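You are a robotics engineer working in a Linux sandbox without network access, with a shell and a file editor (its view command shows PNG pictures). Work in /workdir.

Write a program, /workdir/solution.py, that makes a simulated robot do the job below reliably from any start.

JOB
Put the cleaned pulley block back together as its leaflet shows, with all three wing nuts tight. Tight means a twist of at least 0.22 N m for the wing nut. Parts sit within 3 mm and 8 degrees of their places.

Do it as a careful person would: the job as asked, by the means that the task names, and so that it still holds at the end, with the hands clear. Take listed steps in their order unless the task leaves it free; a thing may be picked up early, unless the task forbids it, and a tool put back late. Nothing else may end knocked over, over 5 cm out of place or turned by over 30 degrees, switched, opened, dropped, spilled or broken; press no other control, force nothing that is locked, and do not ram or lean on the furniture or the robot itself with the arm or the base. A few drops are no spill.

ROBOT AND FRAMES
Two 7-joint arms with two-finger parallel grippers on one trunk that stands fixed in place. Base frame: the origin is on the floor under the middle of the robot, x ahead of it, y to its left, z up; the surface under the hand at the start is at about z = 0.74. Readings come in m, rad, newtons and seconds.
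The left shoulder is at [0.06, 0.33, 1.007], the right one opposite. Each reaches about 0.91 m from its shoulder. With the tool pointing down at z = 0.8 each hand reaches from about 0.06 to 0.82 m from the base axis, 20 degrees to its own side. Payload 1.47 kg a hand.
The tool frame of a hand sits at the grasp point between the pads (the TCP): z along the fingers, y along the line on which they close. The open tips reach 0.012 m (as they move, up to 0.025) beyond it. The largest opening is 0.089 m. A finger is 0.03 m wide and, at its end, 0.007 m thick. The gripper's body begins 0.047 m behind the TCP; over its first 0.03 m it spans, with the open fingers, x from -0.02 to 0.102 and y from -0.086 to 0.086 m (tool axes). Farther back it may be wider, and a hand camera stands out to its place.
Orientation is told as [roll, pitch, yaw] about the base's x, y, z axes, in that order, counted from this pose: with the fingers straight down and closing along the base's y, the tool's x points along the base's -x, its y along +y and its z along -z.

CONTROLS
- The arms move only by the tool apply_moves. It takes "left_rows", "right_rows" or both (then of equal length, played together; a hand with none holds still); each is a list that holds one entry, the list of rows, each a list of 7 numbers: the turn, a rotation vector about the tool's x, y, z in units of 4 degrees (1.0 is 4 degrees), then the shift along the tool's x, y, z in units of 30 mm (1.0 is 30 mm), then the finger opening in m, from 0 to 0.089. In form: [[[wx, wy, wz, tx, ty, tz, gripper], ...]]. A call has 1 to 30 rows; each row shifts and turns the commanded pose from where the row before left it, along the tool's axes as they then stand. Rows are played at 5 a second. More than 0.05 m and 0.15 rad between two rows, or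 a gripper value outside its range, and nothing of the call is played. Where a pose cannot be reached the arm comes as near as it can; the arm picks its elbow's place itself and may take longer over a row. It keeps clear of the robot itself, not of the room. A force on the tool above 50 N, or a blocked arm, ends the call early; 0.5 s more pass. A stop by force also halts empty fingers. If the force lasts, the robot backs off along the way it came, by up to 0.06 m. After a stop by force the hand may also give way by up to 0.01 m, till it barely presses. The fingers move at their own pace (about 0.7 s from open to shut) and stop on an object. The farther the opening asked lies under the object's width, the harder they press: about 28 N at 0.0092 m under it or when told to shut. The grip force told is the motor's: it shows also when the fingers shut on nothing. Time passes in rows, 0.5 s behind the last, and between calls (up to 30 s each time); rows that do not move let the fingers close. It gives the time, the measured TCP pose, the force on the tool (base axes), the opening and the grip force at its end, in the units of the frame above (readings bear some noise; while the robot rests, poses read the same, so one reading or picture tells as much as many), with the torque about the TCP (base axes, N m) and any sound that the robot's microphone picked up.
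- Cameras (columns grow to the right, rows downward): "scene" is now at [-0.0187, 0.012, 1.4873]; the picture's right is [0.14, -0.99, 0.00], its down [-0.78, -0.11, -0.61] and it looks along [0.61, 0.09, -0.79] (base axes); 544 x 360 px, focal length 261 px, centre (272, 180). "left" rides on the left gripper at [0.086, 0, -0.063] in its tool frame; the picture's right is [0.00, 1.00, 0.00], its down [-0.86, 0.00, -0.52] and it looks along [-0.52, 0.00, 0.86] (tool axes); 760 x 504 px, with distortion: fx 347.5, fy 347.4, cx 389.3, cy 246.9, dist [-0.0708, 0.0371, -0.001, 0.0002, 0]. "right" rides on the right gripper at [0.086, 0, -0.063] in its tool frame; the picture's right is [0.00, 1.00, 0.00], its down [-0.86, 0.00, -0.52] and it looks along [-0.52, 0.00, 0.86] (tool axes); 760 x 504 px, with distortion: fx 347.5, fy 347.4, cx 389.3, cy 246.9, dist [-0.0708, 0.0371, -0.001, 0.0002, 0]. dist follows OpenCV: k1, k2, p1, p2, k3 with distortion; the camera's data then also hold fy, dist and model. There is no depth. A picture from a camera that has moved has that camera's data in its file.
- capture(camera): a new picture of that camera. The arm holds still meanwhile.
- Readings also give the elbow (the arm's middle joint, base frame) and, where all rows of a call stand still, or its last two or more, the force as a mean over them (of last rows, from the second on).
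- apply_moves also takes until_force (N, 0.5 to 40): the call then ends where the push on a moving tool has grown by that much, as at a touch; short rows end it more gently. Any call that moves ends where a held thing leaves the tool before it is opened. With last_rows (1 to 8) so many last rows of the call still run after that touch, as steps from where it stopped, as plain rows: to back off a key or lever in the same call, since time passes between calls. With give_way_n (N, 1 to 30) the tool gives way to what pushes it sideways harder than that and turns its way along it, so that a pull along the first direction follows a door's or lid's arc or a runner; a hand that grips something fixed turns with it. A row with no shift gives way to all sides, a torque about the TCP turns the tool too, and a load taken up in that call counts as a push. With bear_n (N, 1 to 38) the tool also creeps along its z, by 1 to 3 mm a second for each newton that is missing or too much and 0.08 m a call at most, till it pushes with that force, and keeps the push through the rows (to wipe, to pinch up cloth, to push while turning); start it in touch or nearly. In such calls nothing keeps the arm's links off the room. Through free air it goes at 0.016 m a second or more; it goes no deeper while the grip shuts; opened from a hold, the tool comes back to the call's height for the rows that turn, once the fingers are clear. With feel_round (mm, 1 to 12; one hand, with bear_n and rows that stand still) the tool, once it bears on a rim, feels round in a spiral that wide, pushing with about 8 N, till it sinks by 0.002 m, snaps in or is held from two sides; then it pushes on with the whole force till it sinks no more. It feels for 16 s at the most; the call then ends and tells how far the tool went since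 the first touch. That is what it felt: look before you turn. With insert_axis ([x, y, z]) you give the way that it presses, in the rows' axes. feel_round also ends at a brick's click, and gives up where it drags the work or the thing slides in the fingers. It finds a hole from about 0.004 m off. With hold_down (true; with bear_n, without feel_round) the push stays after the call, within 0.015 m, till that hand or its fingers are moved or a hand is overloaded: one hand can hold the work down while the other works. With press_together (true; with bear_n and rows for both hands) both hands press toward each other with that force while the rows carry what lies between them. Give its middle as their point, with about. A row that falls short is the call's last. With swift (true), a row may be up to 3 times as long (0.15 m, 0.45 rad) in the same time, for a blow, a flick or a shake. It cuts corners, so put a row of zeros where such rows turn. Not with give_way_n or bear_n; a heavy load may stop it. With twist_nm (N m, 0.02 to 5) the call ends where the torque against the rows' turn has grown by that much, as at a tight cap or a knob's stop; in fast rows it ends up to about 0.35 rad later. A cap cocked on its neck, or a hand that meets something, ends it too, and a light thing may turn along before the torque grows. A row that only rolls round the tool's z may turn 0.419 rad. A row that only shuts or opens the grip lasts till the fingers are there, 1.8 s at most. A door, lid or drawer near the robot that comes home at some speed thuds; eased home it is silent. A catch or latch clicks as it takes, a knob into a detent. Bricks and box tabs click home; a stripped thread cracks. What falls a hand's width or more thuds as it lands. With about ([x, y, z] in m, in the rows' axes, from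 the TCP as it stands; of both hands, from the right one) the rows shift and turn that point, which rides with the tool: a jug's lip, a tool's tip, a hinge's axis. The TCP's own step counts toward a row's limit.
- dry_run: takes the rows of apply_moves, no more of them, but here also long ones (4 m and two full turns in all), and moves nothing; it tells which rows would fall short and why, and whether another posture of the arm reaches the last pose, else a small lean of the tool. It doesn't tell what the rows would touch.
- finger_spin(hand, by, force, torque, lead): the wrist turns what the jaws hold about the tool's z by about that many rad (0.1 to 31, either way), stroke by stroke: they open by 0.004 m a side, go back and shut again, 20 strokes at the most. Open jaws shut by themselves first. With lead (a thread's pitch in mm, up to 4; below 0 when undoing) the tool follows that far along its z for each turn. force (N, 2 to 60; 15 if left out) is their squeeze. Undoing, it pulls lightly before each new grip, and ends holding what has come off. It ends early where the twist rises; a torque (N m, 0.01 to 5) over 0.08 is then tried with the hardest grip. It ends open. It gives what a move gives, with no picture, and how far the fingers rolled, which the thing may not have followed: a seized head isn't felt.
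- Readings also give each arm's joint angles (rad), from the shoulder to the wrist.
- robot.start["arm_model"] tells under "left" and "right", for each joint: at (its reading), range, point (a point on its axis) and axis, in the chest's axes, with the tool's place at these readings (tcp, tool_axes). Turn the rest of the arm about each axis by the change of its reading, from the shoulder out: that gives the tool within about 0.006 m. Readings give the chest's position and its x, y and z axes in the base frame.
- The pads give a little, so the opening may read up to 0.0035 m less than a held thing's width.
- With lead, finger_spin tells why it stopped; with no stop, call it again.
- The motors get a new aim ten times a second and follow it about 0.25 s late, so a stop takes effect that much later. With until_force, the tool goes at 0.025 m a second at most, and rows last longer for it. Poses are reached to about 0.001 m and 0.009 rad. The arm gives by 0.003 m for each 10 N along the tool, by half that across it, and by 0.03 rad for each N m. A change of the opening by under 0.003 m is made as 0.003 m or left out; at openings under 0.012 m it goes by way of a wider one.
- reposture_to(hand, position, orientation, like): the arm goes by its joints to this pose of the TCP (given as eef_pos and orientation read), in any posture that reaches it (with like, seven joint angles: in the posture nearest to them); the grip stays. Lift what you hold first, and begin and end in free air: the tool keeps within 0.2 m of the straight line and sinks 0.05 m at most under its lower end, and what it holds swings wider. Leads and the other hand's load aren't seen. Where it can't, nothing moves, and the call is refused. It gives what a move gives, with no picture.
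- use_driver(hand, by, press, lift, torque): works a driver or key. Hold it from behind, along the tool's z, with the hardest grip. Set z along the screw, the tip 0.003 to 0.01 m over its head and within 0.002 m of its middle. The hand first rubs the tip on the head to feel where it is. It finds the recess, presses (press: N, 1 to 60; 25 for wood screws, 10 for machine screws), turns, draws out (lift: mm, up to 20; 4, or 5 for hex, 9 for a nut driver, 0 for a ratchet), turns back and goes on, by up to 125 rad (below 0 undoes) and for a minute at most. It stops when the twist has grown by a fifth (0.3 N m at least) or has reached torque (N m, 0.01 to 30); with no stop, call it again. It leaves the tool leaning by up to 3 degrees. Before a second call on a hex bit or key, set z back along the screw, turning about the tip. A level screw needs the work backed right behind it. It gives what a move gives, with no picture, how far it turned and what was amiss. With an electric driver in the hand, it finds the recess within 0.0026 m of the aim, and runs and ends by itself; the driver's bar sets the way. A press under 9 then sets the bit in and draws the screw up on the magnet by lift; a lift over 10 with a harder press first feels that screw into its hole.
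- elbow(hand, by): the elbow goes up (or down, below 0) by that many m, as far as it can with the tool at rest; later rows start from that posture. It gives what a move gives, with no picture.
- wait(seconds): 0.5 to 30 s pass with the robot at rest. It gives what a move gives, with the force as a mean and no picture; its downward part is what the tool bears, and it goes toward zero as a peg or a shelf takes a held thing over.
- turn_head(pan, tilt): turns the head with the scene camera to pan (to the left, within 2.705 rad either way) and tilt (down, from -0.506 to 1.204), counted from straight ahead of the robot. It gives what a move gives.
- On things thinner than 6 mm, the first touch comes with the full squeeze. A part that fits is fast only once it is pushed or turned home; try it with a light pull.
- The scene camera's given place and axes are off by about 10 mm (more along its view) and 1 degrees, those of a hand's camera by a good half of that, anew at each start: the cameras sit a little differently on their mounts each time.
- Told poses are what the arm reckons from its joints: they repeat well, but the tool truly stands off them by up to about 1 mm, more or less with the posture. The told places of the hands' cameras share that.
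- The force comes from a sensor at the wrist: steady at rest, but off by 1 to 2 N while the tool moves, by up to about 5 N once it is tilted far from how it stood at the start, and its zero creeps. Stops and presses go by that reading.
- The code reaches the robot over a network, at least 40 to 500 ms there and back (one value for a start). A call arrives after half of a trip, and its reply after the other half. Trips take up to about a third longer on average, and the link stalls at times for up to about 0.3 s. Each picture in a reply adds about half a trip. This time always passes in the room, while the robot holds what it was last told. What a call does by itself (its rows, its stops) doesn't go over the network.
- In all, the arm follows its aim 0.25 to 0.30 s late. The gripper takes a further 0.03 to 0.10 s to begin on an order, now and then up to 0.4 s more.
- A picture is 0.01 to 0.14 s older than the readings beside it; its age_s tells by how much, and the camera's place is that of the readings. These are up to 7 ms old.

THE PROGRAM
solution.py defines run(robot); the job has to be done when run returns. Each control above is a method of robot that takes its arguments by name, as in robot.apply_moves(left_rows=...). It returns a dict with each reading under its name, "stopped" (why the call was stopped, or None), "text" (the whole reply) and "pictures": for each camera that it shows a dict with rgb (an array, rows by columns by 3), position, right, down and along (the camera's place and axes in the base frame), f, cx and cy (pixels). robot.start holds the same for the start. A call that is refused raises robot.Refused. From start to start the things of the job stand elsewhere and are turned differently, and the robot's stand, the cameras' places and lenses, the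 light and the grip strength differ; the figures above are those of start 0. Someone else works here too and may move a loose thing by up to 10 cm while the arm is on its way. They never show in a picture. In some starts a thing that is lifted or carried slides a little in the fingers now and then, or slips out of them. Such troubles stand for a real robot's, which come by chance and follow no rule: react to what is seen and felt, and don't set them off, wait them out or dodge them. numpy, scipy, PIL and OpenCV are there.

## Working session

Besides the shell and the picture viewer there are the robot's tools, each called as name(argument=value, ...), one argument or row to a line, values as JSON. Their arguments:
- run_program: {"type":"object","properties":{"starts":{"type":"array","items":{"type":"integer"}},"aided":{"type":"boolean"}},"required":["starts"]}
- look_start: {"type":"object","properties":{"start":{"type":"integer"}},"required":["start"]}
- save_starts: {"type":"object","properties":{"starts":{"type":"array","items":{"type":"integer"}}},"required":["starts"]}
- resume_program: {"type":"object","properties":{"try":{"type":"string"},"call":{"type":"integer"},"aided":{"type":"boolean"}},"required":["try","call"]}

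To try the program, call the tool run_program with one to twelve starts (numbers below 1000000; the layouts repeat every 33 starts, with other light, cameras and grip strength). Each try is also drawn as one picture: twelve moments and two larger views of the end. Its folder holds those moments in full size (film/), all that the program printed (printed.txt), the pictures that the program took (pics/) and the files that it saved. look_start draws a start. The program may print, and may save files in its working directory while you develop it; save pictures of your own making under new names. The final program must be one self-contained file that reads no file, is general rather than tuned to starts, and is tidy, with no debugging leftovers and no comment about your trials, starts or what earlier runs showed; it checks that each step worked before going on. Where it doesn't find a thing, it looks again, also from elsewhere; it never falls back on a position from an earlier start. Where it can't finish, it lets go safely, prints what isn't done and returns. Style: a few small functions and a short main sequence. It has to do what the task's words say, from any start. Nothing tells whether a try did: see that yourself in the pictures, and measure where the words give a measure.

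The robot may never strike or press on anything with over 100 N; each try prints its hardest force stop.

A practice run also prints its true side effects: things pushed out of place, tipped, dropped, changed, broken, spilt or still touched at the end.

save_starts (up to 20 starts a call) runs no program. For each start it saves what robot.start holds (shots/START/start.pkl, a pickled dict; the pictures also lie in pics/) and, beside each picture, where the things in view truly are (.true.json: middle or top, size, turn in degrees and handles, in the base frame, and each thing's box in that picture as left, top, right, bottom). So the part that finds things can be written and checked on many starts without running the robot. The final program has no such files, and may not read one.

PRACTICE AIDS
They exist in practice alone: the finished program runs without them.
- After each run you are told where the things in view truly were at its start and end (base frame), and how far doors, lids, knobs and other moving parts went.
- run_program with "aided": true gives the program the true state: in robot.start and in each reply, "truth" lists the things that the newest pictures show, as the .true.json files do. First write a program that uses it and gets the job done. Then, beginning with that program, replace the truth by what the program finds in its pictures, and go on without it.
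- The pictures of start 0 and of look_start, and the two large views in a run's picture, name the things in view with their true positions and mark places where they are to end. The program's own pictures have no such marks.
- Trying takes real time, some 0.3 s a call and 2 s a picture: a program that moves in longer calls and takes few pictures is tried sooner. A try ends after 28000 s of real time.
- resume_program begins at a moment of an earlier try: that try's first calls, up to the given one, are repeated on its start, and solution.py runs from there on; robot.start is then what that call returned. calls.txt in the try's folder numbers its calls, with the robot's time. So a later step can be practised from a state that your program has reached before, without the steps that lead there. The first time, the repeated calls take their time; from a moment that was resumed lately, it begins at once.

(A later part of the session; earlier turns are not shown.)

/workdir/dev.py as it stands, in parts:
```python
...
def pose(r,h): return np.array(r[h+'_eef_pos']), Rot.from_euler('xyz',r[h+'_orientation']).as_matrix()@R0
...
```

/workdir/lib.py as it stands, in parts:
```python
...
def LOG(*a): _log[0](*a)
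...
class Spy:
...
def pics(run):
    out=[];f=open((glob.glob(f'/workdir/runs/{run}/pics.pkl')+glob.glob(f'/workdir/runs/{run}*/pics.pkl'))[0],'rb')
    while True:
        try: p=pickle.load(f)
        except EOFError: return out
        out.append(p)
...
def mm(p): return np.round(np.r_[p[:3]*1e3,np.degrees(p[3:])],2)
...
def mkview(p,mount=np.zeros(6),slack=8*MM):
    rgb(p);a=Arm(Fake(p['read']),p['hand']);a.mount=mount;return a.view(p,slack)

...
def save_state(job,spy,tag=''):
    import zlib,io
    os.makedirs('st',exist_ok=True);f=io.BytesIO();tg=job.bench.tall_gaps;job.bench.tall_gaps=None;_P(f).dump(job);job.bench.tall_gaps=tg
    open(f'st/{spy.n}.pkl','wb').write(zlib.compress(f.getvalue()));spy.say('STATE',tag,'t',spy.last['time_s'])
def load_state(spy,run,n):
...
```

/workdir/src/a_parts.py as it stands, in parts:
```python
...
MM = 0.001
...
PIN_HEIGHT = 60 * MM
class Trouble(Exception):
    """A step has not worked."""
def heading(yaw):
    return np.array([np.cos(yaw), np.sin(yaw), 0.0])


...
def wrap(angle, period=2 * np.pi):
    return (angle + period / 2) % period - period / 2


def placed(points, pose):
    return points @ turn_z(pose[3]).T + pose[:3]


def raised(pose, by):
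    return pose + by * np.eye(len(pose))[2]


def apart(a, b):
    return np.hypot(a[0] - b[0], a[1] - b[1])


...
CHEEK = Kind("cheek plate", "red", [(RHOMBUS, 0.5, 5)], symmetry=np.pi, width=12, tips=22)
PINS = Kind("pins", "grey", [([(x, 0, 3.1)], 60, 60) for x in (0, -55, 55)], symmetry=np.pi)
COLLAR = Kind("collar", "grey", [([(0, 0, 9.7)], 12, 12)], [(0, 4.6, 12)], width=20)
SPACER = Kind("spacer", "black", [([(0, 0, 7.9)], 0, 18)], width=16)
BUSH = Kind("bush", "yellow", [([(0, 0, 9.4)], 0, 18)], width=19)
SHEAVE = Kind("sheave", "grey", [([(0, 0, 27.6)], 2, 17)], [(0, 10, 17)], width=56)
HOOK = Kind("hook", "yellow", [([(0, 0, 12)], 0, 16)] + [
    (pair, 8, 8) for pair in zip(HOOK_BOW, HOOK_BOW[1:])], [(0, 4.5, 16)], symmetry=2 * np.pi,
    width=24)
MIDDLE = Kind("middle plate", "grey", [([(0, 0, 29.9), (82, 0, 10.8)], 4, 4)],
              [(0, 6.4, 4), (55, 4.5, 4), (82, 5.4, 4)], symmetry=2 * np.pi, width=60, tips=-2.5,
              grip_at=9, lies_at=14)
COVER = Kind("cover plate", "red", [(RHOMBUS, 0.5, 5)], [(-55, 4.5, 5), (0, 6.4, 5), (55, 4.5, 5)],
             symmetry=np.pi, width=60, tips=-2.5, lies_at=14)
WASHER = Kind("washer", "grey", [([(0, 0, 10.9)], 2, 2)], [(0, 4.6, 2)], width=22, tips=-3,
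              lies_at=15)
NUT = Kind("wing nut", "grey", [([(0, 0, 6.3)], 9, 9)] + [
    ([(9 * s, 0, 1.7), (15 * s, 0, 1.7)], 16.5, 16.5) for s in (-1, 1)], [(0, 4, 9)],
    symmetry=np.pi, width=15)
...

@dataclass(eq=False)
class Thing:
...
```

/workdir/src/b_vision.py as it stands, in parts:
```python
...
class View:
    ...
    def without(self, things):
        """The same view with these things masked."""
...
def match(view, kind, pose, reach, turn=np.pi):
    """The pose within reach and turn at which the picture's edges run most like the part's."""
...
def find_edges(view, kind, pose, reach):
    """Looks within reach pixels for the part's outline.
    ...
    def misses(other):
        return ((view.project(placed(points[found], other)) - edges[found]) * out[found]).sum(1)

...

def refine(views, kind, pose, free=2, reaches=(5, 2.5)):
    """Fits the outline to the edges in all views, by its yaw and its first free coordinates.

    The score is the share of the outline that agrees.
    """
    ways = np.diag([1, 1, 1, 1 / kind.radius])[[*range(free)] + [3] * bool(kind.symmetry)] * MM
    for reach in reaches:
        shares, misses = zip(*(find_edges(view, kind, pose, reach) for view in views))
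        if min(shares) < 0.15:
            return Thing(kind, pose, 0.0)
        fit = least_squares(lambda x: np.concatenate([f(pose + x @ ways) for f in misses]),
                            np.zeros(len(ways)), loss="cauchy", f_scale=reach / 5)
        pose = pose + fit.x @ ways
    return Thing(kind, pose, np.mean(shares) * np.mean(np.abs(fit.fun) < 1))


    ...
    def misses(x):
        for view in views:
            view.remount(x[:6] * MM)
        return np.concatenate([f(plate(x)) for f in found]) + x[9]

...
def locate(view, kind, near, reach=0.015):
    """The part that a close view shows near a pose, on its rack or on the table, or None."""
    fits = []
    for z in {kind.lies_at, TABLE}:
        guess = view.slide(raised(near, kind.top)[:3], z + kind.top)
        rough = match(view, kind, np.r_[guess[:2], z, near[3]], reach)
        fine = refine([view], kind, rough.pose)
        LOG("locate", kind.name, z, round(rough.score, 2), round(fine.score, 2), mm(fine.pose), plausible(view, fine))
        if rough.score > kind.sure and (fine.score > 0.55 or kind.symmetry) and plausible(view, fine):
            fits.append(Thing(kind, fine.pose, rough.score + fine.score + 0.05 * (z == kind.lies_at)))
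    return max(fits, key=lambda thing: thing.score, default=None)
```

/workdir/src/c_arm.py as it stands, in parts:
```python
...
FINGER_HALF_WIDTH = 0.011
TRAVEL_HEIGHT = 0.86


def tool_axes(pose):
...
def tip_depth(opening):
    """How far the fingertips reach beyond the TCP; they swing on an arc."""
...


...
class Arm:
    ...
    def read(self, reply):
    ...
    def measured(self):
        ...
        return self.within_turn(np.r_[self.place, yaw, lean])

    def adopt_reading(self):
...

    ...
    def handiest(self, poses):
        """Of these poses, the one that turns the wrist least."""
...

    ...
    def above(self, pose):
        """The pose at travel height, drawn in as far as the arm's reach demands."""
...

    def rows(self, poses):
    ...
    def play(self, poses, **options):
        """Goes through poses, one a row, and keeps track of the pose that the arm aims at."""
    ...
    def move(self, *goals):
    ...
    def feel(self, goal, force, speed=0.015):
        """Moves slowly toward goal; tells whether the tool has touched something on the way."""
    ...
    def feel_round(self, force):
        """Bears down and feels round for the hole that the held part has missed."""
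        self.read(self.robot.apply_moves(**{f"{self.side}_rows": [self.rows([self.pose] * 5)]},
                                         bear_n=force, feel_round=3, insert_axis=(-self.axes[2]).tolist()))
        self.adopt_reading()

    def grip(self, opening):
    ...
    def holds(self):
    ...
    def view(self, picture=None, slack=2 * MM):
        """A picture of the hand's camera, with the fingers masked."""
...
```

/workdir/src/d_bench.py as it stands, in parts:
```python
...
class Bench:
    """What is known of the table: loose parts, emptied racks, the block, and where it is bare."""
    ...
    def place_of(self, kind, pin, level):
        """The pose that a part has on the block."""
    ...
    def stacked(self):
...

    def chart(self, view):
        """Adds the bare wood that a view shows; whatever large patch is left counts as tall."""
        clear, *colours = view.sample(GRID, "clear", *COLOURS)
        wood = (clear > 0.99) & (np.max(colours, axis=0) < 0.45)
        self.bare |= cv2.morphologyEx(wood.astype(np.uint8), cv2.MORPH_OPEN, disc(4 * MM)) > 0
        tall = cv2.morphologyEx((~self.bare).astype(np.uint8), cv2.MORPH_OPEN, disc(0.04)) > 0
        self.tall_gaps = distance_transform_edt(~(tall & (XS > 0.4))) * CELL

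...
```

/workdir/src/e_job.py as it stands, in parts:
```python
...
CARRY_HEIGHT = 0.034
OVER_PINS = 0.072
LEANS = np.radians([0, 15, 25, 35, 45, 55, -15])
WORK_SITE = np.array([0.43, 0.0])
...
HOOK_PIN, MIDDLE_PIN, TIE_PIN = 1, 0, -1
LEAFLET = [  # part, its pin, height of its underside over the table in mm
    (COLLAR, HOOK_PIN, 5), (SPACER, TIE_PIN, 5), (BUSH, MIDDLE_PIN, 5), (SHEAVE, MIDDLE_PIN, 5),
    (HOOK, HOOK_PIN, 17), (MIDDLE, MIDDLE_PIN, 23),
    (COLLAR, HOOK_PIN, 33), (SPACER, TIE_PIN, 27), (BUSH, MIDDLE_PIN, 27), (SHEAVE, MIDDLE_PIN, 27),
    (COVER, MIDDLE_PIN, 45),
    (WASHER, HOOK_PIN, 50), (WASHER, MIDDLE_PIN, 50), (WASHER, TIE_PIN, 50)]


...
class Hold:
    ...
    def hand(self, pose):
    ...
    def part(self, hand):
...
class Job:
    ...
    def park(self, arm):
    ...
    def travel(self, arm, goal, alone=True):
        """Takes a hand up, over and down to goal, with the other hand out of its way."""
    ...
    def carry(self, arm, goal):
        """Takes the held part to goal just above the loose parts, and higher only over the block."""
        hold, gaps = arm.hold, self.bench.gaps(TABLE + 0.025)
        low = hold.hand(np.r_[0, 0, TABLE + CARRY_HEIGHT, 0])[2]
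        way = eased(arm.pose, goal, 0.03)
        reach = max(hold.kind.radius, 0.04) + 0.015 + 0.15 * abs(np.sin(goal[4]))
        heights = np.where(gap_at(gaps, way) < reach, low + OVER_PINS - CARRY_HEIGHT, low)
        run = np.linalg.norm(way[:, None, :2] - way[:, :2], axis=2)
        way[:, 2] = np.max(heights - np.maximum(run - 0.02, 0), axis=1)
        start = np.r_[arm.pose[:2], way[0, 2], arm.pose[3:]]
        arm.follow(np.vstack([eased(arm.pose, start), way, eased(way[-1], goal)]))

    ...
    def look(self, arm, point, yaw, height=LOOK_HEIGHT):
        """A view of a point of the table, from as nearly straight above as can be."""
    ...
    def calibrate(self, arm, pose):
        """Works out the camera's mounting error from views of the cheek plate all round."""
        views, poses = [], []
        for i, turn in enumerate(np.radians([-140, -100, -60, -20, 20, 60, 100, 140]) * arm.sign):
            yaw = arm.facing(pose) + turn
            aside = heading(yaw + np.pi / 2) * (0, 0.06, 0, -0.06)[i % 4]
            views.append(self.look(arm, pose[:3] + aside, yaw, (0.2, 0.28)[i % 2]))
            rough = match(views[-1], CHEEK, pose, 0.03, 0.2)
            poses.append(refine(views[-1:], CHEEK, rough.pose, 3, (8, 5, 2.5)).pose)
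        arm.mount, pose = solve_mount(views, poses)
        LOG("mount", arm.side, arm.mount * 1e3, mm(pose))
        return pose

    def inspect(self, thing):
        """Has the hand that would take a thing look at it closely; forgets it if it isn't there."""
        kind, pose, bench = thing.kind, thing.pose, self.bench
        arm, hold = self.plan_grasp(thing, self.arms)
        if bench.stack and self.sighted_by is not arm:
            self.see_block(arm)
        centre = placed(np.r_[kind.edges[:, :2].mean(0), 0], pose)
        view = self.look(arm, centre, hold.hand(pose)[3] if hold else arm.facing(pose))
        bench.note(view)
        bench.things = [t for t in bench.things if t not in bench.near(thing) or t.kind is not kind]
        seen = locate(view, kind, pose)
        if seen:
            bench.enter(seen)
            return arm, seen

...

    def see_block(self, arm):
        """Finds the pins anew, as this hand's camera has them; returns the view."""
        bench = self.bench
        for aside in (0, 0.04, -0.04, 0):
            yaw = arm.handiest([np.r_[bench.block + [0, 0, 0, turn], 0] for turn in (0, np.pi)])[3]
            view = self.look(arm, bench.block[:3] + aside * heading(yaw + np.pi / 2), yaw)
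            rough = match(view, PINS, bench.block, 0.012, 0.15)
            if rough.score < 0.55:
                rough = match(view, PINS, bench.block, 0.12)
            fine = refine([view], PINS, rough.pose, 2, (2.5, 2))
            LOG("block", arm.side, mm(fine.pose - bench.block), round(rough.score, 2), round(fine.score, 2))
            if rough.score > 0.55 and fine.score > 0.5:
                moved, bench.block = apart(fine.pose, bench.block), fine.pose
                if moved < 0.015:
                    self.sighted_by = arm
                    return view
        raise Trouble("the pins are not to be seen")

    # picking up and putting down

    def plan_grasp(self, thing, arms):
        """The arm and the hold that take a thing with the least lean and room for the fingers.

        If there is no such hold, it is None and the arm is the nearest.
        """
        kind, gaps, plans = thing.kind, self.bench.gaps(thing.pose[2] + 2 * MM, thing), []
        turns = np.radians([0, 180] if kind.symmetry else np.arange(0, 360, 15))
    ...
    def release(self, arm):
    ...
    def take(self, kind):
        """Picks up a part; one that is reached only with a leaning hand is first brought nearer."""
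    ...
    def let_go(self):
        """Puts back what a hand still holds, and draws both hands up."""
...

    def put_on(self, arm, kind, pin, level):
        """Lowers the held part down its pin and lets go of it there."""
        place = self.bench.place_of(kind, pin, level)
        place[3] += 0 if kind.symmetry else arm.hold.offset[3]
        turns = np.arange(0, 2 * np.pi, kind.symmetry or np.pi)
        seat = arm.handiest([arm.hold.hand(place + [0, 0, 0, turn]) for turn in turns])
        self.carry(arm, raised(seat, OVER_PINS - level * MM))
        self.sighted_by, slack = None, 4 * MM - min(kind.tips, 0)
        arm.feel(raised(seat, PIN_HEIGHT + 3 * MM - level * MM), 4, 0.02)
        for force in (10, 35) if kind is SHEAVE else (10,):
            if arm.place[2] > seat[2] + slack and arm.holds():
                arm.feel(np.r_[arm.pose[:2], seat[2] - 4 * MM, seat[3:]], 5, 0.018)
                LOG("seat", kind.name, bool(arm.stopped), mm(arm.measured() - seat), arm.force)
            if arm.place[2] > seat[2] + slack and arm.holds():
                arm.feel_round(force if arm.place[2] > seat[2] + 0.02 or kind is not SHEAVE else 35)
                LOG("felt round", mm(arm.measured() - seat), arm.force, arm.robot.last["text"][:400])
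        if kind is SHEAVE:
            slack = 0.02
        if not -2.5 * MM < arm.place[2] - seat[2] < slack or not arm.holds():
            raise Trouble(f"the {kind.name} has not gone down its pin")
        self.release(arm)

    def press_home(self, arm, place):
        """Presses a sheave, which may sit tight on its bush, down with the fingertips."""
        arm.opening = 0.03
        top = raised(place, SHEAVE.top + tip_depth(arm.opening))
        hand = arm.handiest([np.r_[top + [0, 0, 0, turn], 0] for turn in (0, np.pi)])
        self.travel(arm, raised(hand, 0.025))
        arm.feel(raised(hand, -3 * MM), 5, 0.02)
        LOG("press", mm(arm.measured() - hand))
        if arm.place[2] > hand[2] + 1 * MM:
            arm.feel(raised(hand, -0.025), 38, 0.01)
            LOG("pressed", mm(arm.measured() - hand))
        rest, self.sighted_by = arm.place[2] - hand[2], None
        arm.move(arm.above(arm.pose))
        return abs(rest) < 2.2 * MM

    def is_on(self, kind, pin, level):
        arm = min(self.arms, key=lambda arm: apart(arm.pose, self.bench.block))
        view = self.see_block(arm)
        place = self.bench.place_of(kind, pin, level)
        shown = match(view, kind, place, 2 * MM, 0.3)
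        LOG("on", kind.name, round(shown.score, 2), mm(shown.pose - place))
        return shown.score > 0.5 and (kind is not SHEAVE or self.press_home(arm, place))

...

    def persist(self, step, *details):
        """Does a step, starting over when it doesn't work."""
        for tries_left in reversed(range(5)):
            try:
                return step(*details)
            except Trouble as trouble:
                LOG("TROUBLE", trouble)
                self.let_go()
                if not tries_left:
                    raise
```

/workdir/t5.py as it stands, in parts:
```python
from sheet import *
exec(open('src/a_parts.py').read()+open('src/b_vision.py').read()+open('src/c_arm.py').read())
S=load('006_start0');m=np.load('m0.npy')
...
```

```bash
cd /workdir && cat > t14.py <<'E'
from lib import *
import re
def joint(view,stack,block,use,weights,reaches=(3,2.5)):
    B=Bench();B.stack=stack
    for reach in reaches:
        B.block=block;parts=B.stacked();parts=parts[:1]+parts[2:]+parts[1:2];steps=stack[:1]+stack[2:]+stack[1:2]
        F=[(st,find_edges(view.without(parts[i+1:]),t.kind,t.pose,reach)[1]) for i,(t,st) in enumerate(zip(parts,steps)) if t.kind in use]
        def f(x):
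            B.block=block+x@ways
            return np.concatenate([m(B.place_of(*st))*weights.get(st[0],1) for st,m in F])
        ways=np.diag([1,1,1,1/0.07])[[0,1,3]]*MM
        fit=least_squares(f,np.zeros(3),loss='cauchy',f_scale=0.5)
        block=block+fit.x@ways
    return block,np.mean(np.abs(fit.fun)<1),len(fit.fun)
for run in sys.argv[1:]:
    L=open(f'runs/{run}/log.txt').read();P={p['n']:p for p in pics(run)}
    S=[int(n) for n in re.findall(r'\[(\d+)\] STATE',L)]
    ons={int(n) for n in re.findall(r'\[(\d+)\] on ',L)}
    for n,side in re.findall(r'\[(\d+)\] block (\w+)',L):
        n=int(n)
        if n>S[-1]: break
        job=load_state(None,run,min(s for s in S if s>=n) if n in ons else max(s for s in S if s<n))
        B=job.bench;arm=[a for a in job.arms if a.side==side][0]
        v=mkview(P[n],arm.mount,2*MM);parts=B.stacked()
        i=max(i for i,t in enumerate(parts) if t.kind in(CHEEK,MIDDLE,COVER));t=parts[i]
        r=match(v,t.kind,t.pose,0.012,0.2);pl=refine([v.without(parts[i+1:])],t.kind,r.pose)
        b0=np.r_[pl.pose[:2],TABLE,pl.pose[3]-np.pi*(t.kind is MIDDLE)]
        pins=refine([v],PINS,b0,2,(2.5,2))
        j=joint(v,B.stack,b0,(CHEEK,PINS,COLLAR,SPACER,BUSH,SHEAVE,WASHER),{})
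        j2=joint(v,B.stack,b0,(CHEEK,PINS),{})
        d=lambda p:np.round(mm(p-pins.pose)[[0,1,3]],1)
        print(n,side[0],B.stack[-1][0].name[:6].ljust(6),'pins',mm(pins.pose)[[0,1,3]].round(1),'%.2f'%pins.score,'plate',d(b0),'%.2f %.2f'%(r.score,pl.score),'all',d(j[0]),'%.2f'%j[1],'c+p',d(j2[0]),j2[2])
E
python t14.py 015_start0 015_start13
```

```text
73 r pins   pins [427.2 -79.3 180.6] 0.80 plate [-0.1 -0.1  0. ] 0.93 1.00 all [-0.  -0.1  0. ] 0.90 c+p [-0.  -0.1  0. ] 182
86 r collar pins [427.3 -79.  180.6] 0.75 plate [-0.  -0.1 -0. ] 0.86 1.00 all [ 0.  -0.1  0. ] 0.92 c+p [ 0. -0. -0.] 173
89 l collar pins [428.5 -78.7 180.5] 0.75 plate [-0.  -0.1 -0. ] 0.87 1.00 all [ 0.1 -0.1  0. ] 0.91 c+p [ 0. -0. -0.] 172
104 l spacer pins [428.  -78.5 180.5] 0.75 plate [ 0.  -0.1 -0. ] 0.81 1.00 all [ 0.1 -0.1  0. ] 0.90 c+p [ 0.  -0.1  0. ] 167
119 l bush   pins [431.8 -80.  174. ] 0.87 plate [-0.1 -0.1 -0. ] 0.87 1.00 all [-0.  -0.1 -0. ] 0.90 c+p [-0.  -0.1 -0. ] 166
132 l sheave pins [431.6 -79.9 173.9] 0.67 plate [ 0.2 -0.2  0.1] 0.37 1.00 all [ 0.5 -0.4  0.2] 0.76 c+p [ 0.2 -0.1  0. ] 130
139 l sheave pins [431.1 -79.9 174. ] 0.67 plate [ 0.2 -0.2 -0. ] 0.37 1.00 all [ 0.6 -0.4  0.1] 0.78 c+p [ 0.2 -0.1 -0. ] 130
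153 l hook   pins [431.5 -80.  173.9] 0.71 plate [ 0.1 -0.1  0. ] 0.36 1.00 all [ 0.5 -0.5  0.4] 0.77 c+p [ 0.1 -0.1  0. ] 129
156 r hook   pins [430.6 -80.2 173.9] 0.70 plate [ 0.  -0.1 -0. ] 0.35 1.00 all [ 0.5 -0.6  0.3] 0.77 c+p [ 0.  -0.1 -0. ] 129
170 r middle pins [430.2 -80.3 173.9] 0.76 plate [ 0.3 -0.3 -0.2] 0.65 0.76 all [ 0. -0.  0.] 0.80 c+p [ 0. -0.  0.] 99
196 r collar pins [430.8 -80.1 173.5] 0.60 plate [ 0.1 -0.3  0.1] 0.63 0.75 all [-0.2 -0.1  0.3] 0.73 c+p [-0.1 -0.2  0.4] 92
199 l collar pins [431.6 -80.2 173.8] 0.64 plate [ 0.1 -0.  -0.1] 0.71 0.79 all [-0.1  0.2 -0.1] 0.81 c+p [-0.1  0.1  0. ] 93
224 l spacer pins [431.7 -80.2 173.9] 0.61 plate [ 0.1 -0.1 -0.4] 0.80 0.90 all [-0.1  0.1 -0.4] 0.79 c+p [-0.   0.1 -0.1] 93
237 l bush   pins [431.8 -80.6 173.8] 0.62 plate [ 0.1  0.1 -0.2] 0.69 1.00 all [-0.2  0.1 -0.3] 0.87 c+p [-0.   0.1 -0. ] 89
254 l sheave pins [431.8 -79.9 173.9] 0.67 plate [ 0.2 -0.  -0.1] 0.69 1.00 all [ 0.2  0.1 -0.2] 0.86 c+p [-0.   0.1 -0. ] 94
262 r sheave pins [430.9 -80.6 173.9] 0.55 plate [ 0.3 -0.2 -0. ] 0.62 0.98 all [ 0.5 -0.  -0.2] 0.81 c+p [-0.   0.2 -0.2] 90
278 r sheave pins [431.1 -81.1 173.7] 0.57 plate [0.4 0.1 0. ] 0.61 0.93 all [ 0.4  0.1 -0.1] 0.85 c+p [ 0.   0.1 -0.1] 86
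280 r cover  pins [431.2 -80.2 181.4] 0.39 plate [-0.6 -0.7 -1.9] 0.20 0.15 all [-0.  -0.   0.1] 0.73 c+p [-0.  -0.   0.1] 44
295 r cover  pins [431.1 -80.9 173.6] 0.99 plate [ 0.  -0.2 -0.1] 0.96 0.85 all [ 0.  0. -0.] 0.99 c+p [ 0.  0. -0.] 84
299 l cover  pins [432.3 -80.1 173.4] 0.89 plate [ 0.  -0.2  0.1] 0.94 0.77 all [-0.1 -0.   0. ] 0.95 c+p [-0.1 -0.   0. ] 83
315 l washer pins [432.2 -80.1 173.6] 0.83 plate [ 0.  -0.3  0. ] 0.72 0.91 all [-0.2 -0.  -0.2] 0.84 c+p [-0. -0. -0.] 82
330 l washer pins [432.2 -80.4 173.6] 0.88 plate [ 0.2 -0.5  0.2] 0.68 0.81 all [-0.  -0.  -0.1] 0.90 c+p [-0. -0. -0.] 84
344 l washer pins [431.9 -80.4 173.5] 0.86 plate [ 0.2 -0.2  0.1] 0.64 0.96 all [ 0.2  0.  -0.3] 0.87 c+p [ 0.  0. -0.] 82
74 r pins   pins [429.8   0.3  90.4] 1.00 plate [-0.3  0.2 -0. ] 0.94 1.00 all [-0.2  0.1 -0.1] 0.96 c+p [-0.2  0.1 -0.1] 182
87 r collar pins [429.9   1.   90.4] 1.00 plate [-0.3  0.1  0. ] 0.84 1.00 all [-0.2  0.  -0. ] 0.97 c+p [-0.2  0.  -0. ] 173
92 l collar pins [430.    2.   90.3] 0.94 plate [-0.   0.2 -0. ] 0.82 1.00 all [-0.   0.1 -0. ] 0.98 c+p [-0.   0.1 -0. ] 173
105 l spacer pins [430.    2.1  90.3] 0.93 plate [ 0.  -0.1 -0.1] 0.79 1.00 all [ 0. -0. -0.] 0.96 c+p [ 0.  0. -0.] 168
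118 l bush   pins [430.    2.1  90.2] 0.94 plate [-0.   0.1 -0. ] 0.79 1.00 all [-0.  -0.1  0. ] 0.97 c+p [-0.  0. -0.] 166
131 l sheave pins [429.9   2.1  90.2] 0.93 plate [-0.   0.2  0. ] 0.28 1.00 all [-0.1 -0.2  0.1] 0.93 c+p [-0.  0.  0.] 129
137 r sheave pins [429.9   0.7  90.4] 0.99 plate [-0.2  0.1  0. ] 0.29 1.00 all [-0.2 -0.2 -0. ] 0.95 c+p [-0.1 -0.  -0. ] 131
163 r hook   pins [429.9   0.6  90.5] 0.98 plate [-0.2 -0.1  0. ] 0.31 1.00 all [-0.2 -0.3  0. ] 0.92 c+p [-0.1 -0.  -0. ] 129
188 l sheave pins [429.9   2.1  90.3] 0.88 plate [ 0.  -0.1 -0. ] 0.32 1.00 all [-0.  -0.3  0.1] 0.88 c+p [ 0. -0. -0.] 128
195 l hook   pins [430.    2.1  90.3] 0.89 plate [ 0.  -0.2 -0. ] 0.31 1.00 all [-0.1 -0.3  0.1] 0.92 c+p [ 0. -0. -0.] 126
198 r hook   pins [429.5   0.8  90.4] 1.00 plate [-0.3 -0.   0.1] 0.32 1.00 all [-0.2 -0.3  0.1] 0.93 c+p [-0.1 -0.  -0. ] 129
211 r middle pins [429.4   0.6  90.3] 0.83 plate [0.3 0.3 0. ] 0.92 0.92 all [ 0.  -0.   0.1] 0.89 c+p [ 0.  -0.   0.1] 99
224 r collar pins [429.5   1.   90.2] 0.70 plate [0.2 0.2 0. ] 0.91 0.89 all [-0.  -0.   0.1] 0.83 c+p [-0.   0.   0.1] 96
227 l collar pins [430.    2.1  89.9] 0.63 plate [0.2 0.2 0.2] 0.77 0.87 all [0.  0.  0.4] 0.76 c+p [-0.   0.1  0.4] 95
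240 l spacer pins [429.9   2.4  90. ] 0.63 plate [0.3 0.2 0.1] 0.75 0.89 all [ 0.  -0.1  0.2] 0.85 c+p [-0.1 -0.   0.2] 93
253 l bush   pins [429.8   2.1  90.6] 0.67 plate [ 0.4  0.2 -0.4] 0.66 1.00 all [ 0.2  0.2 -0.3] 0.81 c+p [ 0.1  0.2 -0.3] 91
272 l sheave pins [432.5   1.6  87. ] 0.62 plate [ 0.2  0.4 -0.3] 0.63 0.89 all [ 0.1  0.  -0.4] 0.72 c+p [ 0.1  0.1 -0.2] 87
280 r sheave pins [432.3   0.2  86.8] 0.79 plate [ 0.3  0.2 -0.1] 0.77 1.00 all [ 0.5 -0.5  0.3] 0.78 c+p [-0.   0.   0.1] 94
293 r cover  pins [432.5   0.2  86.8] 0.99 plate [-0.1  0.6 -0.1] 0.96 0.87 all [-0.  0. -0.] 0.99 c+p [-0.  0. -0.] 84
296 l cover  pins [432.6   1.5  86.6] 0.81 plate [-0.1  0.6  0. ] 0.96 0.86 all [-0.  0.  0.] 0.84 c+p [-0.  0.  0.] 82
309 l washer pins [432.5   1.3  86.9] 0.80 plate [ 0.3  0.2 -0.4] 0.79 0.93 all [ 0.2  0.  -0.3] 0.80 c+p [ 0.  0. -0.] 84
322 l washer pins [432.3   1.4  86.8] 0.79 plate [ 0.2  0.3 -0.2] 0.68 0.83 all [ 0.1  0.5 -0.3] 0.81 c+p [ 0.  0. -0.] 81
335 l washer pins [432.4   1.8  87. ] 0.75 plate [ 0.1  0.4 -0.3] 0.63 1.00 all [0.2 0.2 0. ] 0.79 c+p [-0. -0. -0.] 82
```

```bash
cd /workdir && cp -r src src_015 && python - <<'E'
import re
def sub(f,a,b,n=1):
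    s=open(f).read();assert s.count(a)>=1,(f,a);open(f,'w').write(s.replace(a,b) if n==0 else s.replace(a,b,n))
f='src/b_vision.py'
sub(f,'''def refine(views, kind, pose, free=2, reaches=(5, 2.5)):
    """Fits the outline to the edges in all views, by its yaw and its first free coordinates.
''','''def refine(view, kind, pose, free=2, reaches=(5, 2.5)):
    """Fits the outline to the edges in a view, by its yaw and its first free coordinates.
''')
sub(f,'''        shares, misses = zip(*(find_edges(view, kind, pose, reach) for view in views))
        if min(shares) < 0.15:
            return Thing(kind, pose, 0.0)
        fit = least_squares(lambda x: np.concatenate([f(pose + x @ ways) for f in misses]),
                            np.zeros(len(ways)), loss="cauchy", f_scale=reach / 5)
        pose = pose + fit.x @ ways
    return Thing(kind, pose, np.mean(shares) * np.mean(np.abs(fit.fun) < 1))''','''        share, misses = find_edges(view, kind, pose, reach)
        if share < 0.15:
            return Thing(kind, pose, 0.0)
        fit = least_squares(lambda x: misses(pose + x @ ways), np.zeros(len(ways)), loss="cauchy",
                            f_scale=reach / 5)
        pose = pose + fit.x @ ways
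    return Thing(kind, pose, share * np.mean(np.abs(fit.fun) < 1))''')
sub(f,'refine([view], kind, rough.pose)','refine(view, kind, rough.pose)')
f='src/c_arm.py'
sub(f,'TRAVEL_HEIGHT = 0.86\n','TRAVEL_HEIGHT = 0.86\nGIVE_PER_NEWTON = 0.45 * MM\n')
sub(f,'''        self.read(self.robot.apply_moves(**{f"{self.side}_rows": [self.rows([self.pose] * 5)]},
                                         bear_n=force, feel_round=3, insert_axis=(-self.axes[2]).tolist()))
        self.adopt_reading()
''','''        self.play(np.array([self.pose] * 5), bear_n=force, feel_round=3,
                  insert_axis=(-self.axes[2]).tolist())
        self.ease_off()

    def twist(self, yaw, sink=0.0, step=0.4, **options):
        """Turns the upright tool to yaw; tells whether something has stopped it."""
        goal = np.r_[raised(self.pose[:3], -sink), yaw, 0]
        self.play(np.linspace(self.pose, goal, int(abs(yaw - self.pose[3]) / step) + 2)[1:], **options)
        return bool(self.stopped)

    def ease_off(self):
        """Stops bearing down."""
        relaxed = raised(self.pose, max(self.force[2], 0) * GIVE_PER_NEWTON)
        self.play(np.linspace(self.pose, relaxed, 4)[1:])
        self.adopt_reading()
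''')
f='src/e_job.py'
sub(f,'OVER_PINS = 0.072\n','')
sub(f,'''(WASHER, TIE_PIN, 50)]
''','''(WASHER, TIE_PIN, 50),
    (NUT, HOOK_PIN, 52), (NUT, MIDDLE_PIN, 52), (NUT, TIE_PIN, 52)]
THREAD_LENGTH = 7.3 * MM
LEAD_PER_RADIAN = 1.25 * MM / (2 * np.pi)
WING_GRIP = 11.5 * MM
WING_ROOM = 0.042
STROKE = np.radians(150)
SEATED_TORQUE = 0.12
TIGHT_TORQUE = 0.34
''')
sub(f,'low + OVER_PINS - CARRY_HEIGHT, low)','low + self.bench.headroom() - CARRY_HEIGHT, low)')
sub(f,'refine(views[-1:], CHEEK','refine(views[-1], CHEEK')
s=open(f).read()
a=s.index('    def see_block(');b=s.index('    # picking up')
s=s[:a]+'''    def see_block(self, arm):
        """Finds the block anew, by its uppermost plate and then its pins; returns the view."""
        bench = self.bench
        for aside in (0, 0.04, -0.04, 0):
            yaw = arm.handiest([np.r_[bench.block + [0, 0, 0, turn], 0] for turn in (0, np.pi)])[3]
            view = self.look(arm, bench.block[:3] + aside * heading(yaw + np.pi / 2), yaw)
            parts = bench.stacked()
            mark = [part for part in parts if part.kind in (PINS, MIDDLE, COVER)][-1]
            for reach, turn in (0.012, 0.2), (0.12, 1.5):
                rough = match(view, mark.kind, mark.pose, reach, turn)
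                if rough.score > 0.5:
                    break
            seen = refine(view.without(parts[parts.index(mark) + 1:]), mark.kind, rough.pose, 2, (3, 2))
            pins = refine(view, PINS, seen.pose - (mark.pose - bench.block), 2, (2.5, 2))
            LOG("block", arm.side, mm(pins.pose - bench.block), round(rough.score, 2), round(seen.score, 2), round(pins.score, 2))
            if rough.score > 0.5 and pins.score > 0.4:
                moved, bench.block = apart(pins.pose, bench.block), pins.pose
                if moved < 0.015:
                    self.sighted_by = arm
                    return view
        raise Trouble("the block is not to be seen")

'''+s[b:]
a=s.index('    def put_on(');b=s.index('    def press_home(')
s=s[:a]+'''    def put_on(self, arm, kind, pin, level):
        """Lowers the held part down its pin and lets go of it there."""
        place, hold = self.bench.place_of(kind, pin, level), arm.hold
        if kind in (COLLAR, SPACER, BUSH, SHEAVE, WASHER):
            place[3] += hold.offset[3]
        turns = np.arange(0, 2 * np.pi, kind.symmetry or np.pi)
        seat = arm.handiest([hold.hand(place + [0, 0, 0, turn]) for turn in turns])
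        over = raised(seat, self.bench.headroom() - level * MM)
        self.carry(arm, over)
        self.sighted_by = None
        slack = {SHEAVE: 16 * MM, NUT: 9 * MM}.get(kind, 4 * MM - min(kind.tips, 0))
        arm.feel(raised(seat, PIN_HEIGHT + 3 * MM - level * MM), 4, 0.02)
        for force in (10, 30) if kind is SHEAVE else (10, 10):
            if arm.place[2] > seat[2] + slack and arm.holds():
                arm.feel(np.r_[arm.pose[:2], seat[2] - 4 * MM, seat[3:]], 4 if kind is NUT else 5, 0.018)
                LOG("seat", kind.name, bool(arm.stopped), mm(arm.measured() - seat), arm.force)
            if arm.place[2] > seat[2] + slack and arm.holds():
                arm.feel_round(force)
                LOG("felt round", mm(arm.measured() - seat), arm.force)
        down = arm.holds() and -2.5 * MM < arm.place[2] - seat[2] < slack
        if down and kind is NUT:
            return self.start_thread(arm)
        if not down and arm.holds():
            stuck = arm.feel(np.r_[arm.pose[:2], over[2:]], 8, 0.02)
            if not stuck:
                raise Trouble(f"the {kind.name} has not gone down its pin")
        if not arm.holds():
            raise Trouble(f"the {kind.name} has slipped from the fingers")
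        self.release(arm)

'''+s[b:]
a=s.index('    def is_on(');b=s.index('    def persist(')
s=s[:a]+'''    def nearest_arm(self):
        return min(self.arms, key=lambda arm: apart(arm.pose, self.bench.block))

    def is_on(self, kind, pin, level):
        arm = self.nearest_arm()
        view = self.see_block(arm)
        place = self.bench.place_of(kind, pin, level)
        if kind is HOOK:
            view = self.look(arm, middle_of(kind, place), arm.pose[3])
        shown = match(view, kind, place, 2 * MM, 0.3)
        LOG("on", kind.name, round(shown.score, 2), mm(shown.pose - place))
        return shown.score > 0.5 and (kind is not SHEAVE or self.press_home(arm, place))

    def fit(self, kind, pin, level):
        for _ in range(6):
            try:
                self.put_on(self.take(kind), kind, pin, level)
                if kind is NUT:
                    return self.bench.stack.append((kind, pin, level))
            except Trouble as trouble:
                LOG("TROUBLE", trouble)
                self.let_go()
            if kind is not NUT and self.is_on(kind, pin, level):
                return self.bench.stack.append((kind, pin, level))
        raise Trouble(f"the {kind.name} won't go on")

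    # the nuts

    def start_thread(self, arm):
        """Turns the held nut back on its pin, then forward until a light pull shows that it holds."""
        facing = arm.facing(arm.pose)
        for _ in range(3):
            arm.twist(facing + STROKE, bear_n=4)
            crossed = arm.twist(facing - STROKE, bear_n=4, twist_nm=SEATED_TORQUE)
            LOG("started", crossed, mm(arm.measured()), arm.force, arm.moment)
            if crossed:
                arm.twist(facing + STROKE)
            arm.ease_off()
            start = arm.pose
            held = arm.feel(raised(start, 4 * MM), 4, 0.006)
            LOG("pull", held, mm(arm.measured() - start), arm.force)
            if not arm.holds():
                break
            if held:
                arm.hold = None
                return
            arm.feel(raised(start, -3 * MM), 3, 0.008)
        raise Trouble("the wing nut has not caught its thread")

    def tighten(self, arm):
        """Turns a nut on in small steps, pressing the block to the table; returns the last twist."""
        zero, twist = arm.moment[2], 0
        arm.play(np.array([arm.pose] * 4), bear_n=20)
        while twist < TIGHT_TORQUE and arm.pose[3] > arm.facing(arm.pose) - STROKE:
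            arm.twist(arm.pose[3] - 0.2, step=0.11, bear_n=20)
            twist = arm.moment[2] - zero
            LOG("twist", round(twist, 2), mm(arm.measured()), arm.force, arm.width)
        arm.twist(arm.pose[3] + 0.03)
        arm.ease_off()
        return twist

    def screw_down(self, arm, pin, wings, height):
        """Runs a nut down from height over its seat by its wings, half a turn at a time, till it
        is tight. Returns how its wings then stand on the block."""
        self.see_block(arm)
        seat = raised(self.bench.place_of(NUT, pin, 52), WING_GRIP + tip_depth(4 * MM))
        facing, twist, arm.opening = arm.facing(seat), SEATED_TORQUE * (height == 0), WING_ROOM
        yaw = facing + wrap(self.bench.block[3] + wings - facing, np.pi)
        self.travel(arm, np.r_[raised(seat, height + 0.015)[:3], yaw, 0])
        if arm.feel(raised(arm.pose, -0.015), 5, 0.024):
            raise Trouble("the fingers have met something beside the wing nut")
        for _ in range(22):
            arm.grip(0)
            if not 2 * MM < arm.width < 6 * MM:
                raise Trouble("the jaws have not closed on the wings")
            start = arm.pose[3]
            if twist >= SEATED_TORQUE or arm.twist(facing - np.pi / 2, 0.6 * MM, twist_nm=SEATED_TORQUE):
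                twist = self.tighten(arm)
            height -= (start - arm.pose[3]) * LEAD_PER_RADIAN
            LOG("stroke", round(height * 1e3, 2), arm.width, arm.force, arm.moment)
            arm.grip(WING_ROOM)
            if twist >= TIGHT_TORQUE:
                wings = arm.measured()[3]
                arm.move(arm.above(arm.pose))
                self.see_block(arm)
                return wings - self.bench.block[3]
            arm.twist(arm.pose[3] + np.pi, arm.pose[2] - seat[2] - max(height, 0))
        raise Trouble("the wing nut does not get tight")

'''+s[b:]
s=s.replace("centre = placed(np.r_[kind.edges[:, :2].mean(0), 0], pose)\n        view = self.look(arm, centre,","view = self.look(arm, middle_of(kind, pose),")
open(f,'w').write(s)
sub('src/a_parts.py','''@dataclass(eq=False)''','''def middle_of(kind, pose):
    """The middle of what shows of a part."""
    return placed(np.r_[kind.edges[:, :2].mean(0), kind.edges[:, 4:].mean()], pose)


@dataclass(eq=False)''')
sub('src/d_bench.py','''    def chart(self''','''    def headroom(self):
        """The height over the table at which a part passes over the block."""
        return 0.082 if any(step[0] is NUT for step in self.stack) else 0.072

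    def chart(self''')
E
cat > solution.py <<'E'
import sys; sys.path.insert(0,'/workdir')
from lib import *
def run(robot):
    spy=Spy(robot);job=load_state(spy,'015_start4',293)
    W={}
    for step in LEAFLET[-3:]:
        job.fit(*step);arm=job.nearest_arm()
        wings=arm.measured()[3];job.release(arm);job.see_block(arm);save_state(job,spy,'nut')
        W[step[1]]=job.screw_down(arm,step[1],wings-job.bench.block[3],THREAD_LENGTH-0.001);save_state(job,spy,'tight')
    for pin,w in W.items(): job.screw_down(job.nearest_arm(),pin,w,0)
    for a in job.arms: job.park(a)
E
python -c "import solution"
```

```text
(no output)
```

resume_program(
  try="015_start4",
  call=293,
)

```text
start 4: the program crashed; ended at 833 s after 23 calls; force stops 0; side effects: none; picture: runs/021_start4/film.png
truly, at the start (base frame, m): red pinned cheek plate middle [0.659, 0.122, 0.77], turned 82.0 degrees; grooved sheave middle [0.486, 0.238, 0.748], turned -81.0 degrees; brass bush middle [0.668, -0.067, 0.749], turned -88.0 degrees; tall black spacer middle [0.73, 0.216, 0.749], turned 161.0 degrees; short silver collar middle [0.442, -0.105, 0.746], turned -141.0 degrees; grooved sheave middle [0.494, 0.343, 0.748], turned -170.0 degrees; brass bush middle [0.707, 0.271, 0.749], turned 23.0 degrees; tall black spacer middle [0.557, -0.019, 0.749], turned -116.0 degrees; short silver collar middle [0.684, -0.109, 0.746], turned -145.0 degrees; yellow hook middle [0.648, 0.413, 0.748], turned -78.0 degrees; grey middle plate middle [0.694, -0.28, 0.756], turned -93.0 degrees; red cover plate middle [0.784, -0.273, 0.756], turned -93.0 degrees; wide washer middle [0.742, 0.107, 0.756], turned -75.0 degrees; wide washer middle [0.757, 0.054, 0.756],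 turned -75.0 degrees; wide washer middle [0.772, 0.001, 0.756], turned -75.0 degrees; wing nut middle [0.596, -0.131, 0.749], turned -163.0 degrees
truly, at the end (base frame, m): red pinned cheek plate middle [0.309, 0.021, 0.77], turned -7.0 degrees; grooved sheave middle [0.309, 0.022, 0.753], turned 4.0 degrees; yellow hook middle [0.397, 0.01, 0.764], turned 174.0 degrees; grey middle plate middle [0.278, 0.025, 0.765], turned 173.0 degrees; red cover plate middle [0.309, 0.022, 0.788], turned -7.0 degrees; wide washer middle [0.364, 0.015, 0.792], turned 97.0 degrees; wide washer middle [0.31, 0.022, 0.792], turned 95.0 degrees; wide washer middle [0.255, 0.028, 0.791], turned 67.0 degrees; wing nut middle [0.364, 0.015, 0.807], turned 59.0 degrees; red banana plug middle [0.402, 0.658, 0.747], turned 176.0 degrees; red banana plug middle [0.435, 0.666, 0.747], turned 176.0 degrees; black banana plug middle [0.369, 0.661, 0.747], turned 176.0 degrees; red banana plug middle [0.336, 0.656, 0.747], turned 176.0 degrees; red banana plug middle [0.303, 0.665, 0.747], turned 176.0 degrees; washer rest middle [0.757, 0.054, 0.747], turned -75.0 degrees
Traceback (most recent call last):
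  File "solution.py", line 8, in run
    wings=arm.measured()[3];job.release(arm);job.see_block(arm);save_state(job,spy,'nut')
                                             ~~~~~~~~~~~~~^^^^^
  File "/workdir/src/e_job.py", line 189, in see_block
    raise Trouble("the block is not to be seen")
lib.Trouble: the block is not to be seen
```

```bash
cd /workdir && ./lg 021_start4 | cut -c1-150
```

```text
[295] locate wing nut 0.74 0.94 0.84 [ 596.47 -130.71  740.     17.07] True
[297] hover wing nut right 0.0 0.87 [ 0.  -0.6  0.   0. ]
[299] gripped 0.0152 [ 0.28 -0.81 -0.33 -0.24  0.  ]
[302] seat wing nut True [ 0.28  0.06  7.3  -0.1   0.23] [0.5 1.6 0.1]
[304] started False [ 364.65   13.58  824.27 -281.5     0.11] [1.1 0.3 3. ] [-0.16  0.09  0.02]
[306] pull True [ 0.  0.  0. -0. -0.] [0.9 1.5 0.4]
[310] block right [-104.11    9.15    0.     -2.35] 0.6 0.24 0.23
[312] block right [-104.24    8.92    0.     -3.86] 0.47 0.26 0.0
[314] block right [-105.02   10.9     0.     -5.07] 0.55 0.18 0.18
[316] block right [-103.23    9.61    0.     -4.27] 0.62 0.3 0.0
```

```bash
cd /workdir && cut -c1-300 runs/021_start4/log.txt | sed -e 's/q \[.*\] t/t/' | sed -n '9,22p'
```

```text
[299] gripped 0.0152 [ 0.28 -0.81 -0.33 -0.24  0.  ]
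[300]     apply r 20  [0.3632, 0.0153, 0.8384] [0.2, 0.2, 177.3] F [0.1, 1.5, 0.0] M [-0.2, 0.02, 0.0] w 0.0152 27.7 t 795.5 
[301]     apply r 3 {'until_force': 4} [0.3634, 0.0148, 0.8292] [0.2, 0.2, 177.3] F [0.5, 1.5, 0.0] M [-0.21, 0.09, 0.01] w 0.0152 28.1 t 797.0 
[302]     apply r 5 {'until_force': 4} [0.3633, 0.0148, 0.8259] [0.2, 0.2, 177.3] F [0.5, 1.6, 0.1] M [-0.22, 0.08, 0.0] w 0.0152 27.9 t 798.7 stopped in row 3 (right hand): the force on the tool changed by as much as 
[302] seat wing nut True [ 0.28  0.06  7.3  -0.1   0.23] [0.5 1.6 0.1]
[303]     apply r 9 {'bear_n': 4} [0.3632, 0.0155, 0.8253] [0.1, 0.1, 18.4] F [-0.3, 1.3, 5.1] M [-0.21, 0.13, -0.28] w 0.0152 27.4 t 801.8 
[304]     apply r 14 {'bear_n': 4, 'twist_nm': 0.12} [0.364, 0.0138, 0.8242] [0.0, 0.1, 78.5] F [1.1, 0.3, 3.0] M [-0.16, 0.09, 0.02] w 0.0148 27.4 t 805.9 
[304] started False [ 364.65   13.58  824.27 -281.5     0.11] [1.1 0.3 3. ] [-0.16  0.09  0.02]
[305]     apply r 3  [0.3639, 0.0139, 0.8242] [-0.1, 0.2, 78.3] F [2.7, 0.4, 1.0] M [-0.2, 0.05, -0.02] w 0.0148 27.5 t 807.6 
[306]     apply r 4 {'until_force': 4} [0.3639, 0.0139, 0.8242] [-0.2, 0.2, 78.3] F [0.9, 1.5, 0.4] M [-0.17, 0.03, -0.03] w 0.0148 27.7 t 809.3 stopped in row 3 (right hand): the force on the tool changed by as much as 
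[306] pull True [ 0.  0.  0. -0. -0.] [0.9 1.5 0.4]
[307]     apply r 2  [0.3627, 0.0151, 0.8244] [-0.1, -0.3, 78.7] F [0.2, 1.7, -0.1] M [-0.22, 0.05, -0.01] w 0.0228 0.1 t 810.9 
[308]     apply r 5  [0.3635, 0.0147, 0.86] [0.3, 0.3, 78.3] F [0.1, 1.6, 0.2] M [-0.23, 0.04, -0.01] w 0.0228 0.0 t 812.9 
[309]     apply r 23  [0.3581, 0.0156, 0.8616] [-0.3, 19.7, 177.7] F [0.4, 1.8, 0.5] M [-0.23, 0.05, -0.1] w 0.0876 0.1 t 818.5 
```

View /workdir/runs/021_start4/film.png

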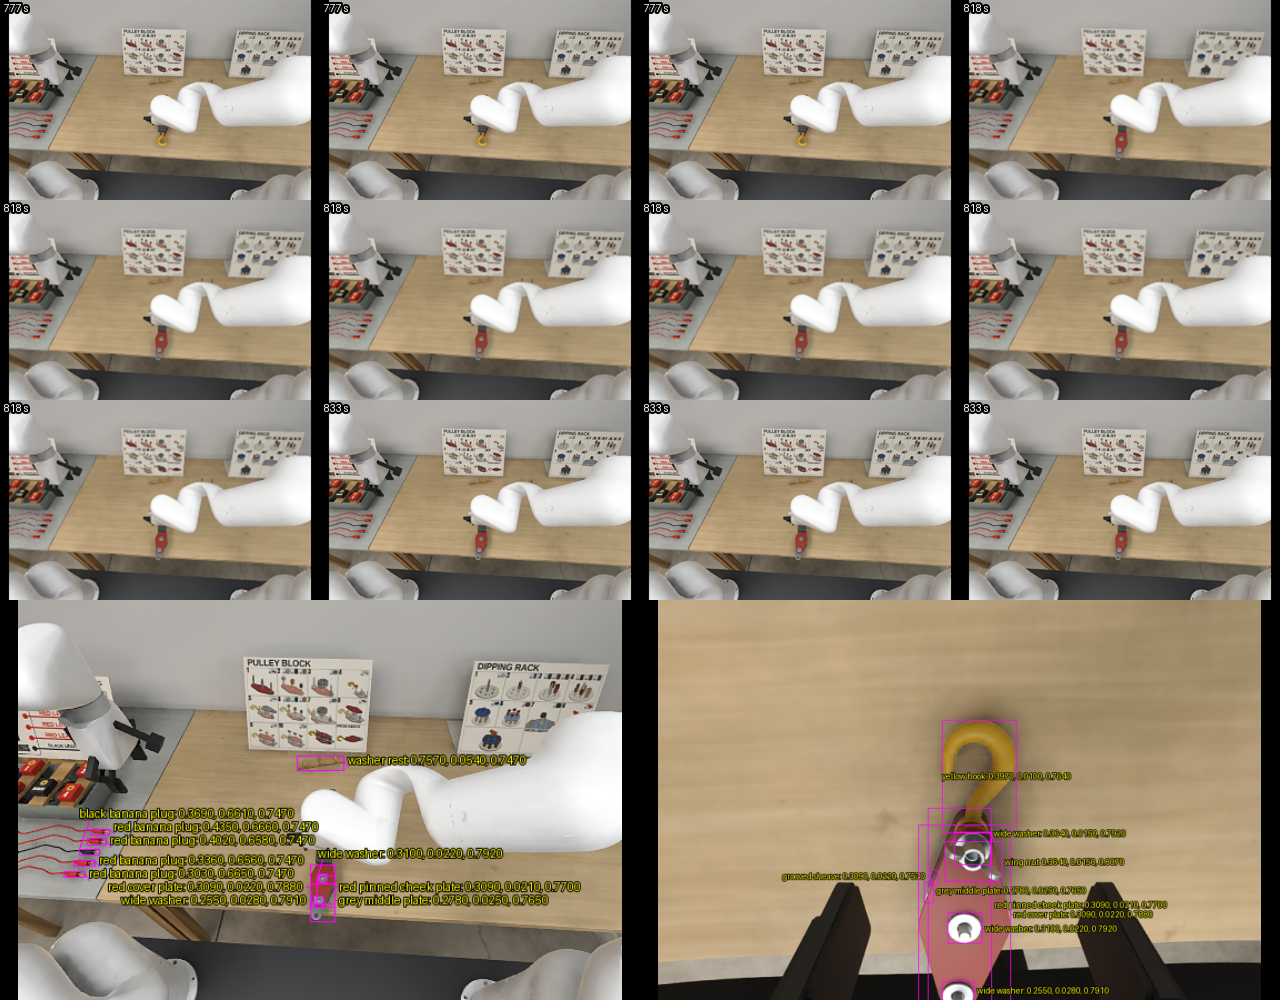

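```bash
cd /workdir && python - <<'E'
f='src/e_job.py';s=open(f).read()
a=s.index('    def start_thread(');b=s.index('    def tighten(')
s=s[:a]+'''    def start_thread(self, arm):
        """Turns the held nut onto its pin till a light pull shows that it holds."""
        yaw = arm.pose[3]
        for _ in range(3):
            crossed = arm.twist(yaw - np.pi, bear_n=4, twist_nm=SEATED_TORQUE)
            LOG("started", crossed, mm(arm.measured()), arm.force, arm.moment)
            arm.ease_off()
            start = arm.pose
            held = arm.feel(raised(start, 4 * MM), 4, 0.006)
            LOG("pull", held, mm(arm.measured() - start), arm.force)
            if not arm.holds():
                break
            if held:
                arm.hold = None
                return
            arm.twist(yaw, twist_nm=SEATED_TORQUE)
            arm.feel(raised(arm.pose, -7 * MM), 3, 0.008)
        raise Trouble("the wing nut has not caught its thread")

'''+s[b:]
s=s.replace('''        over = raised(seat, self''','''        if kind is NUT:
            seat[3] = arm.facing(seat) + np.pi / 2
        over = raised(seat, self''')
s=s.replace("if twist >= SEATED_TORQUE or arm.twist(facing - np.pi / 2, 0.6 * MM, twist_nm=SEATED_TORQUE):","if twist >= SEATED_TORQUE or arm.twist(facing - np.pi / 2, 0.6 * MM, twist_nm=SEATED_TORQUE):")
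open(f,'w').write(s)
E
python -c "import solution"
```

```text
(no output)
```

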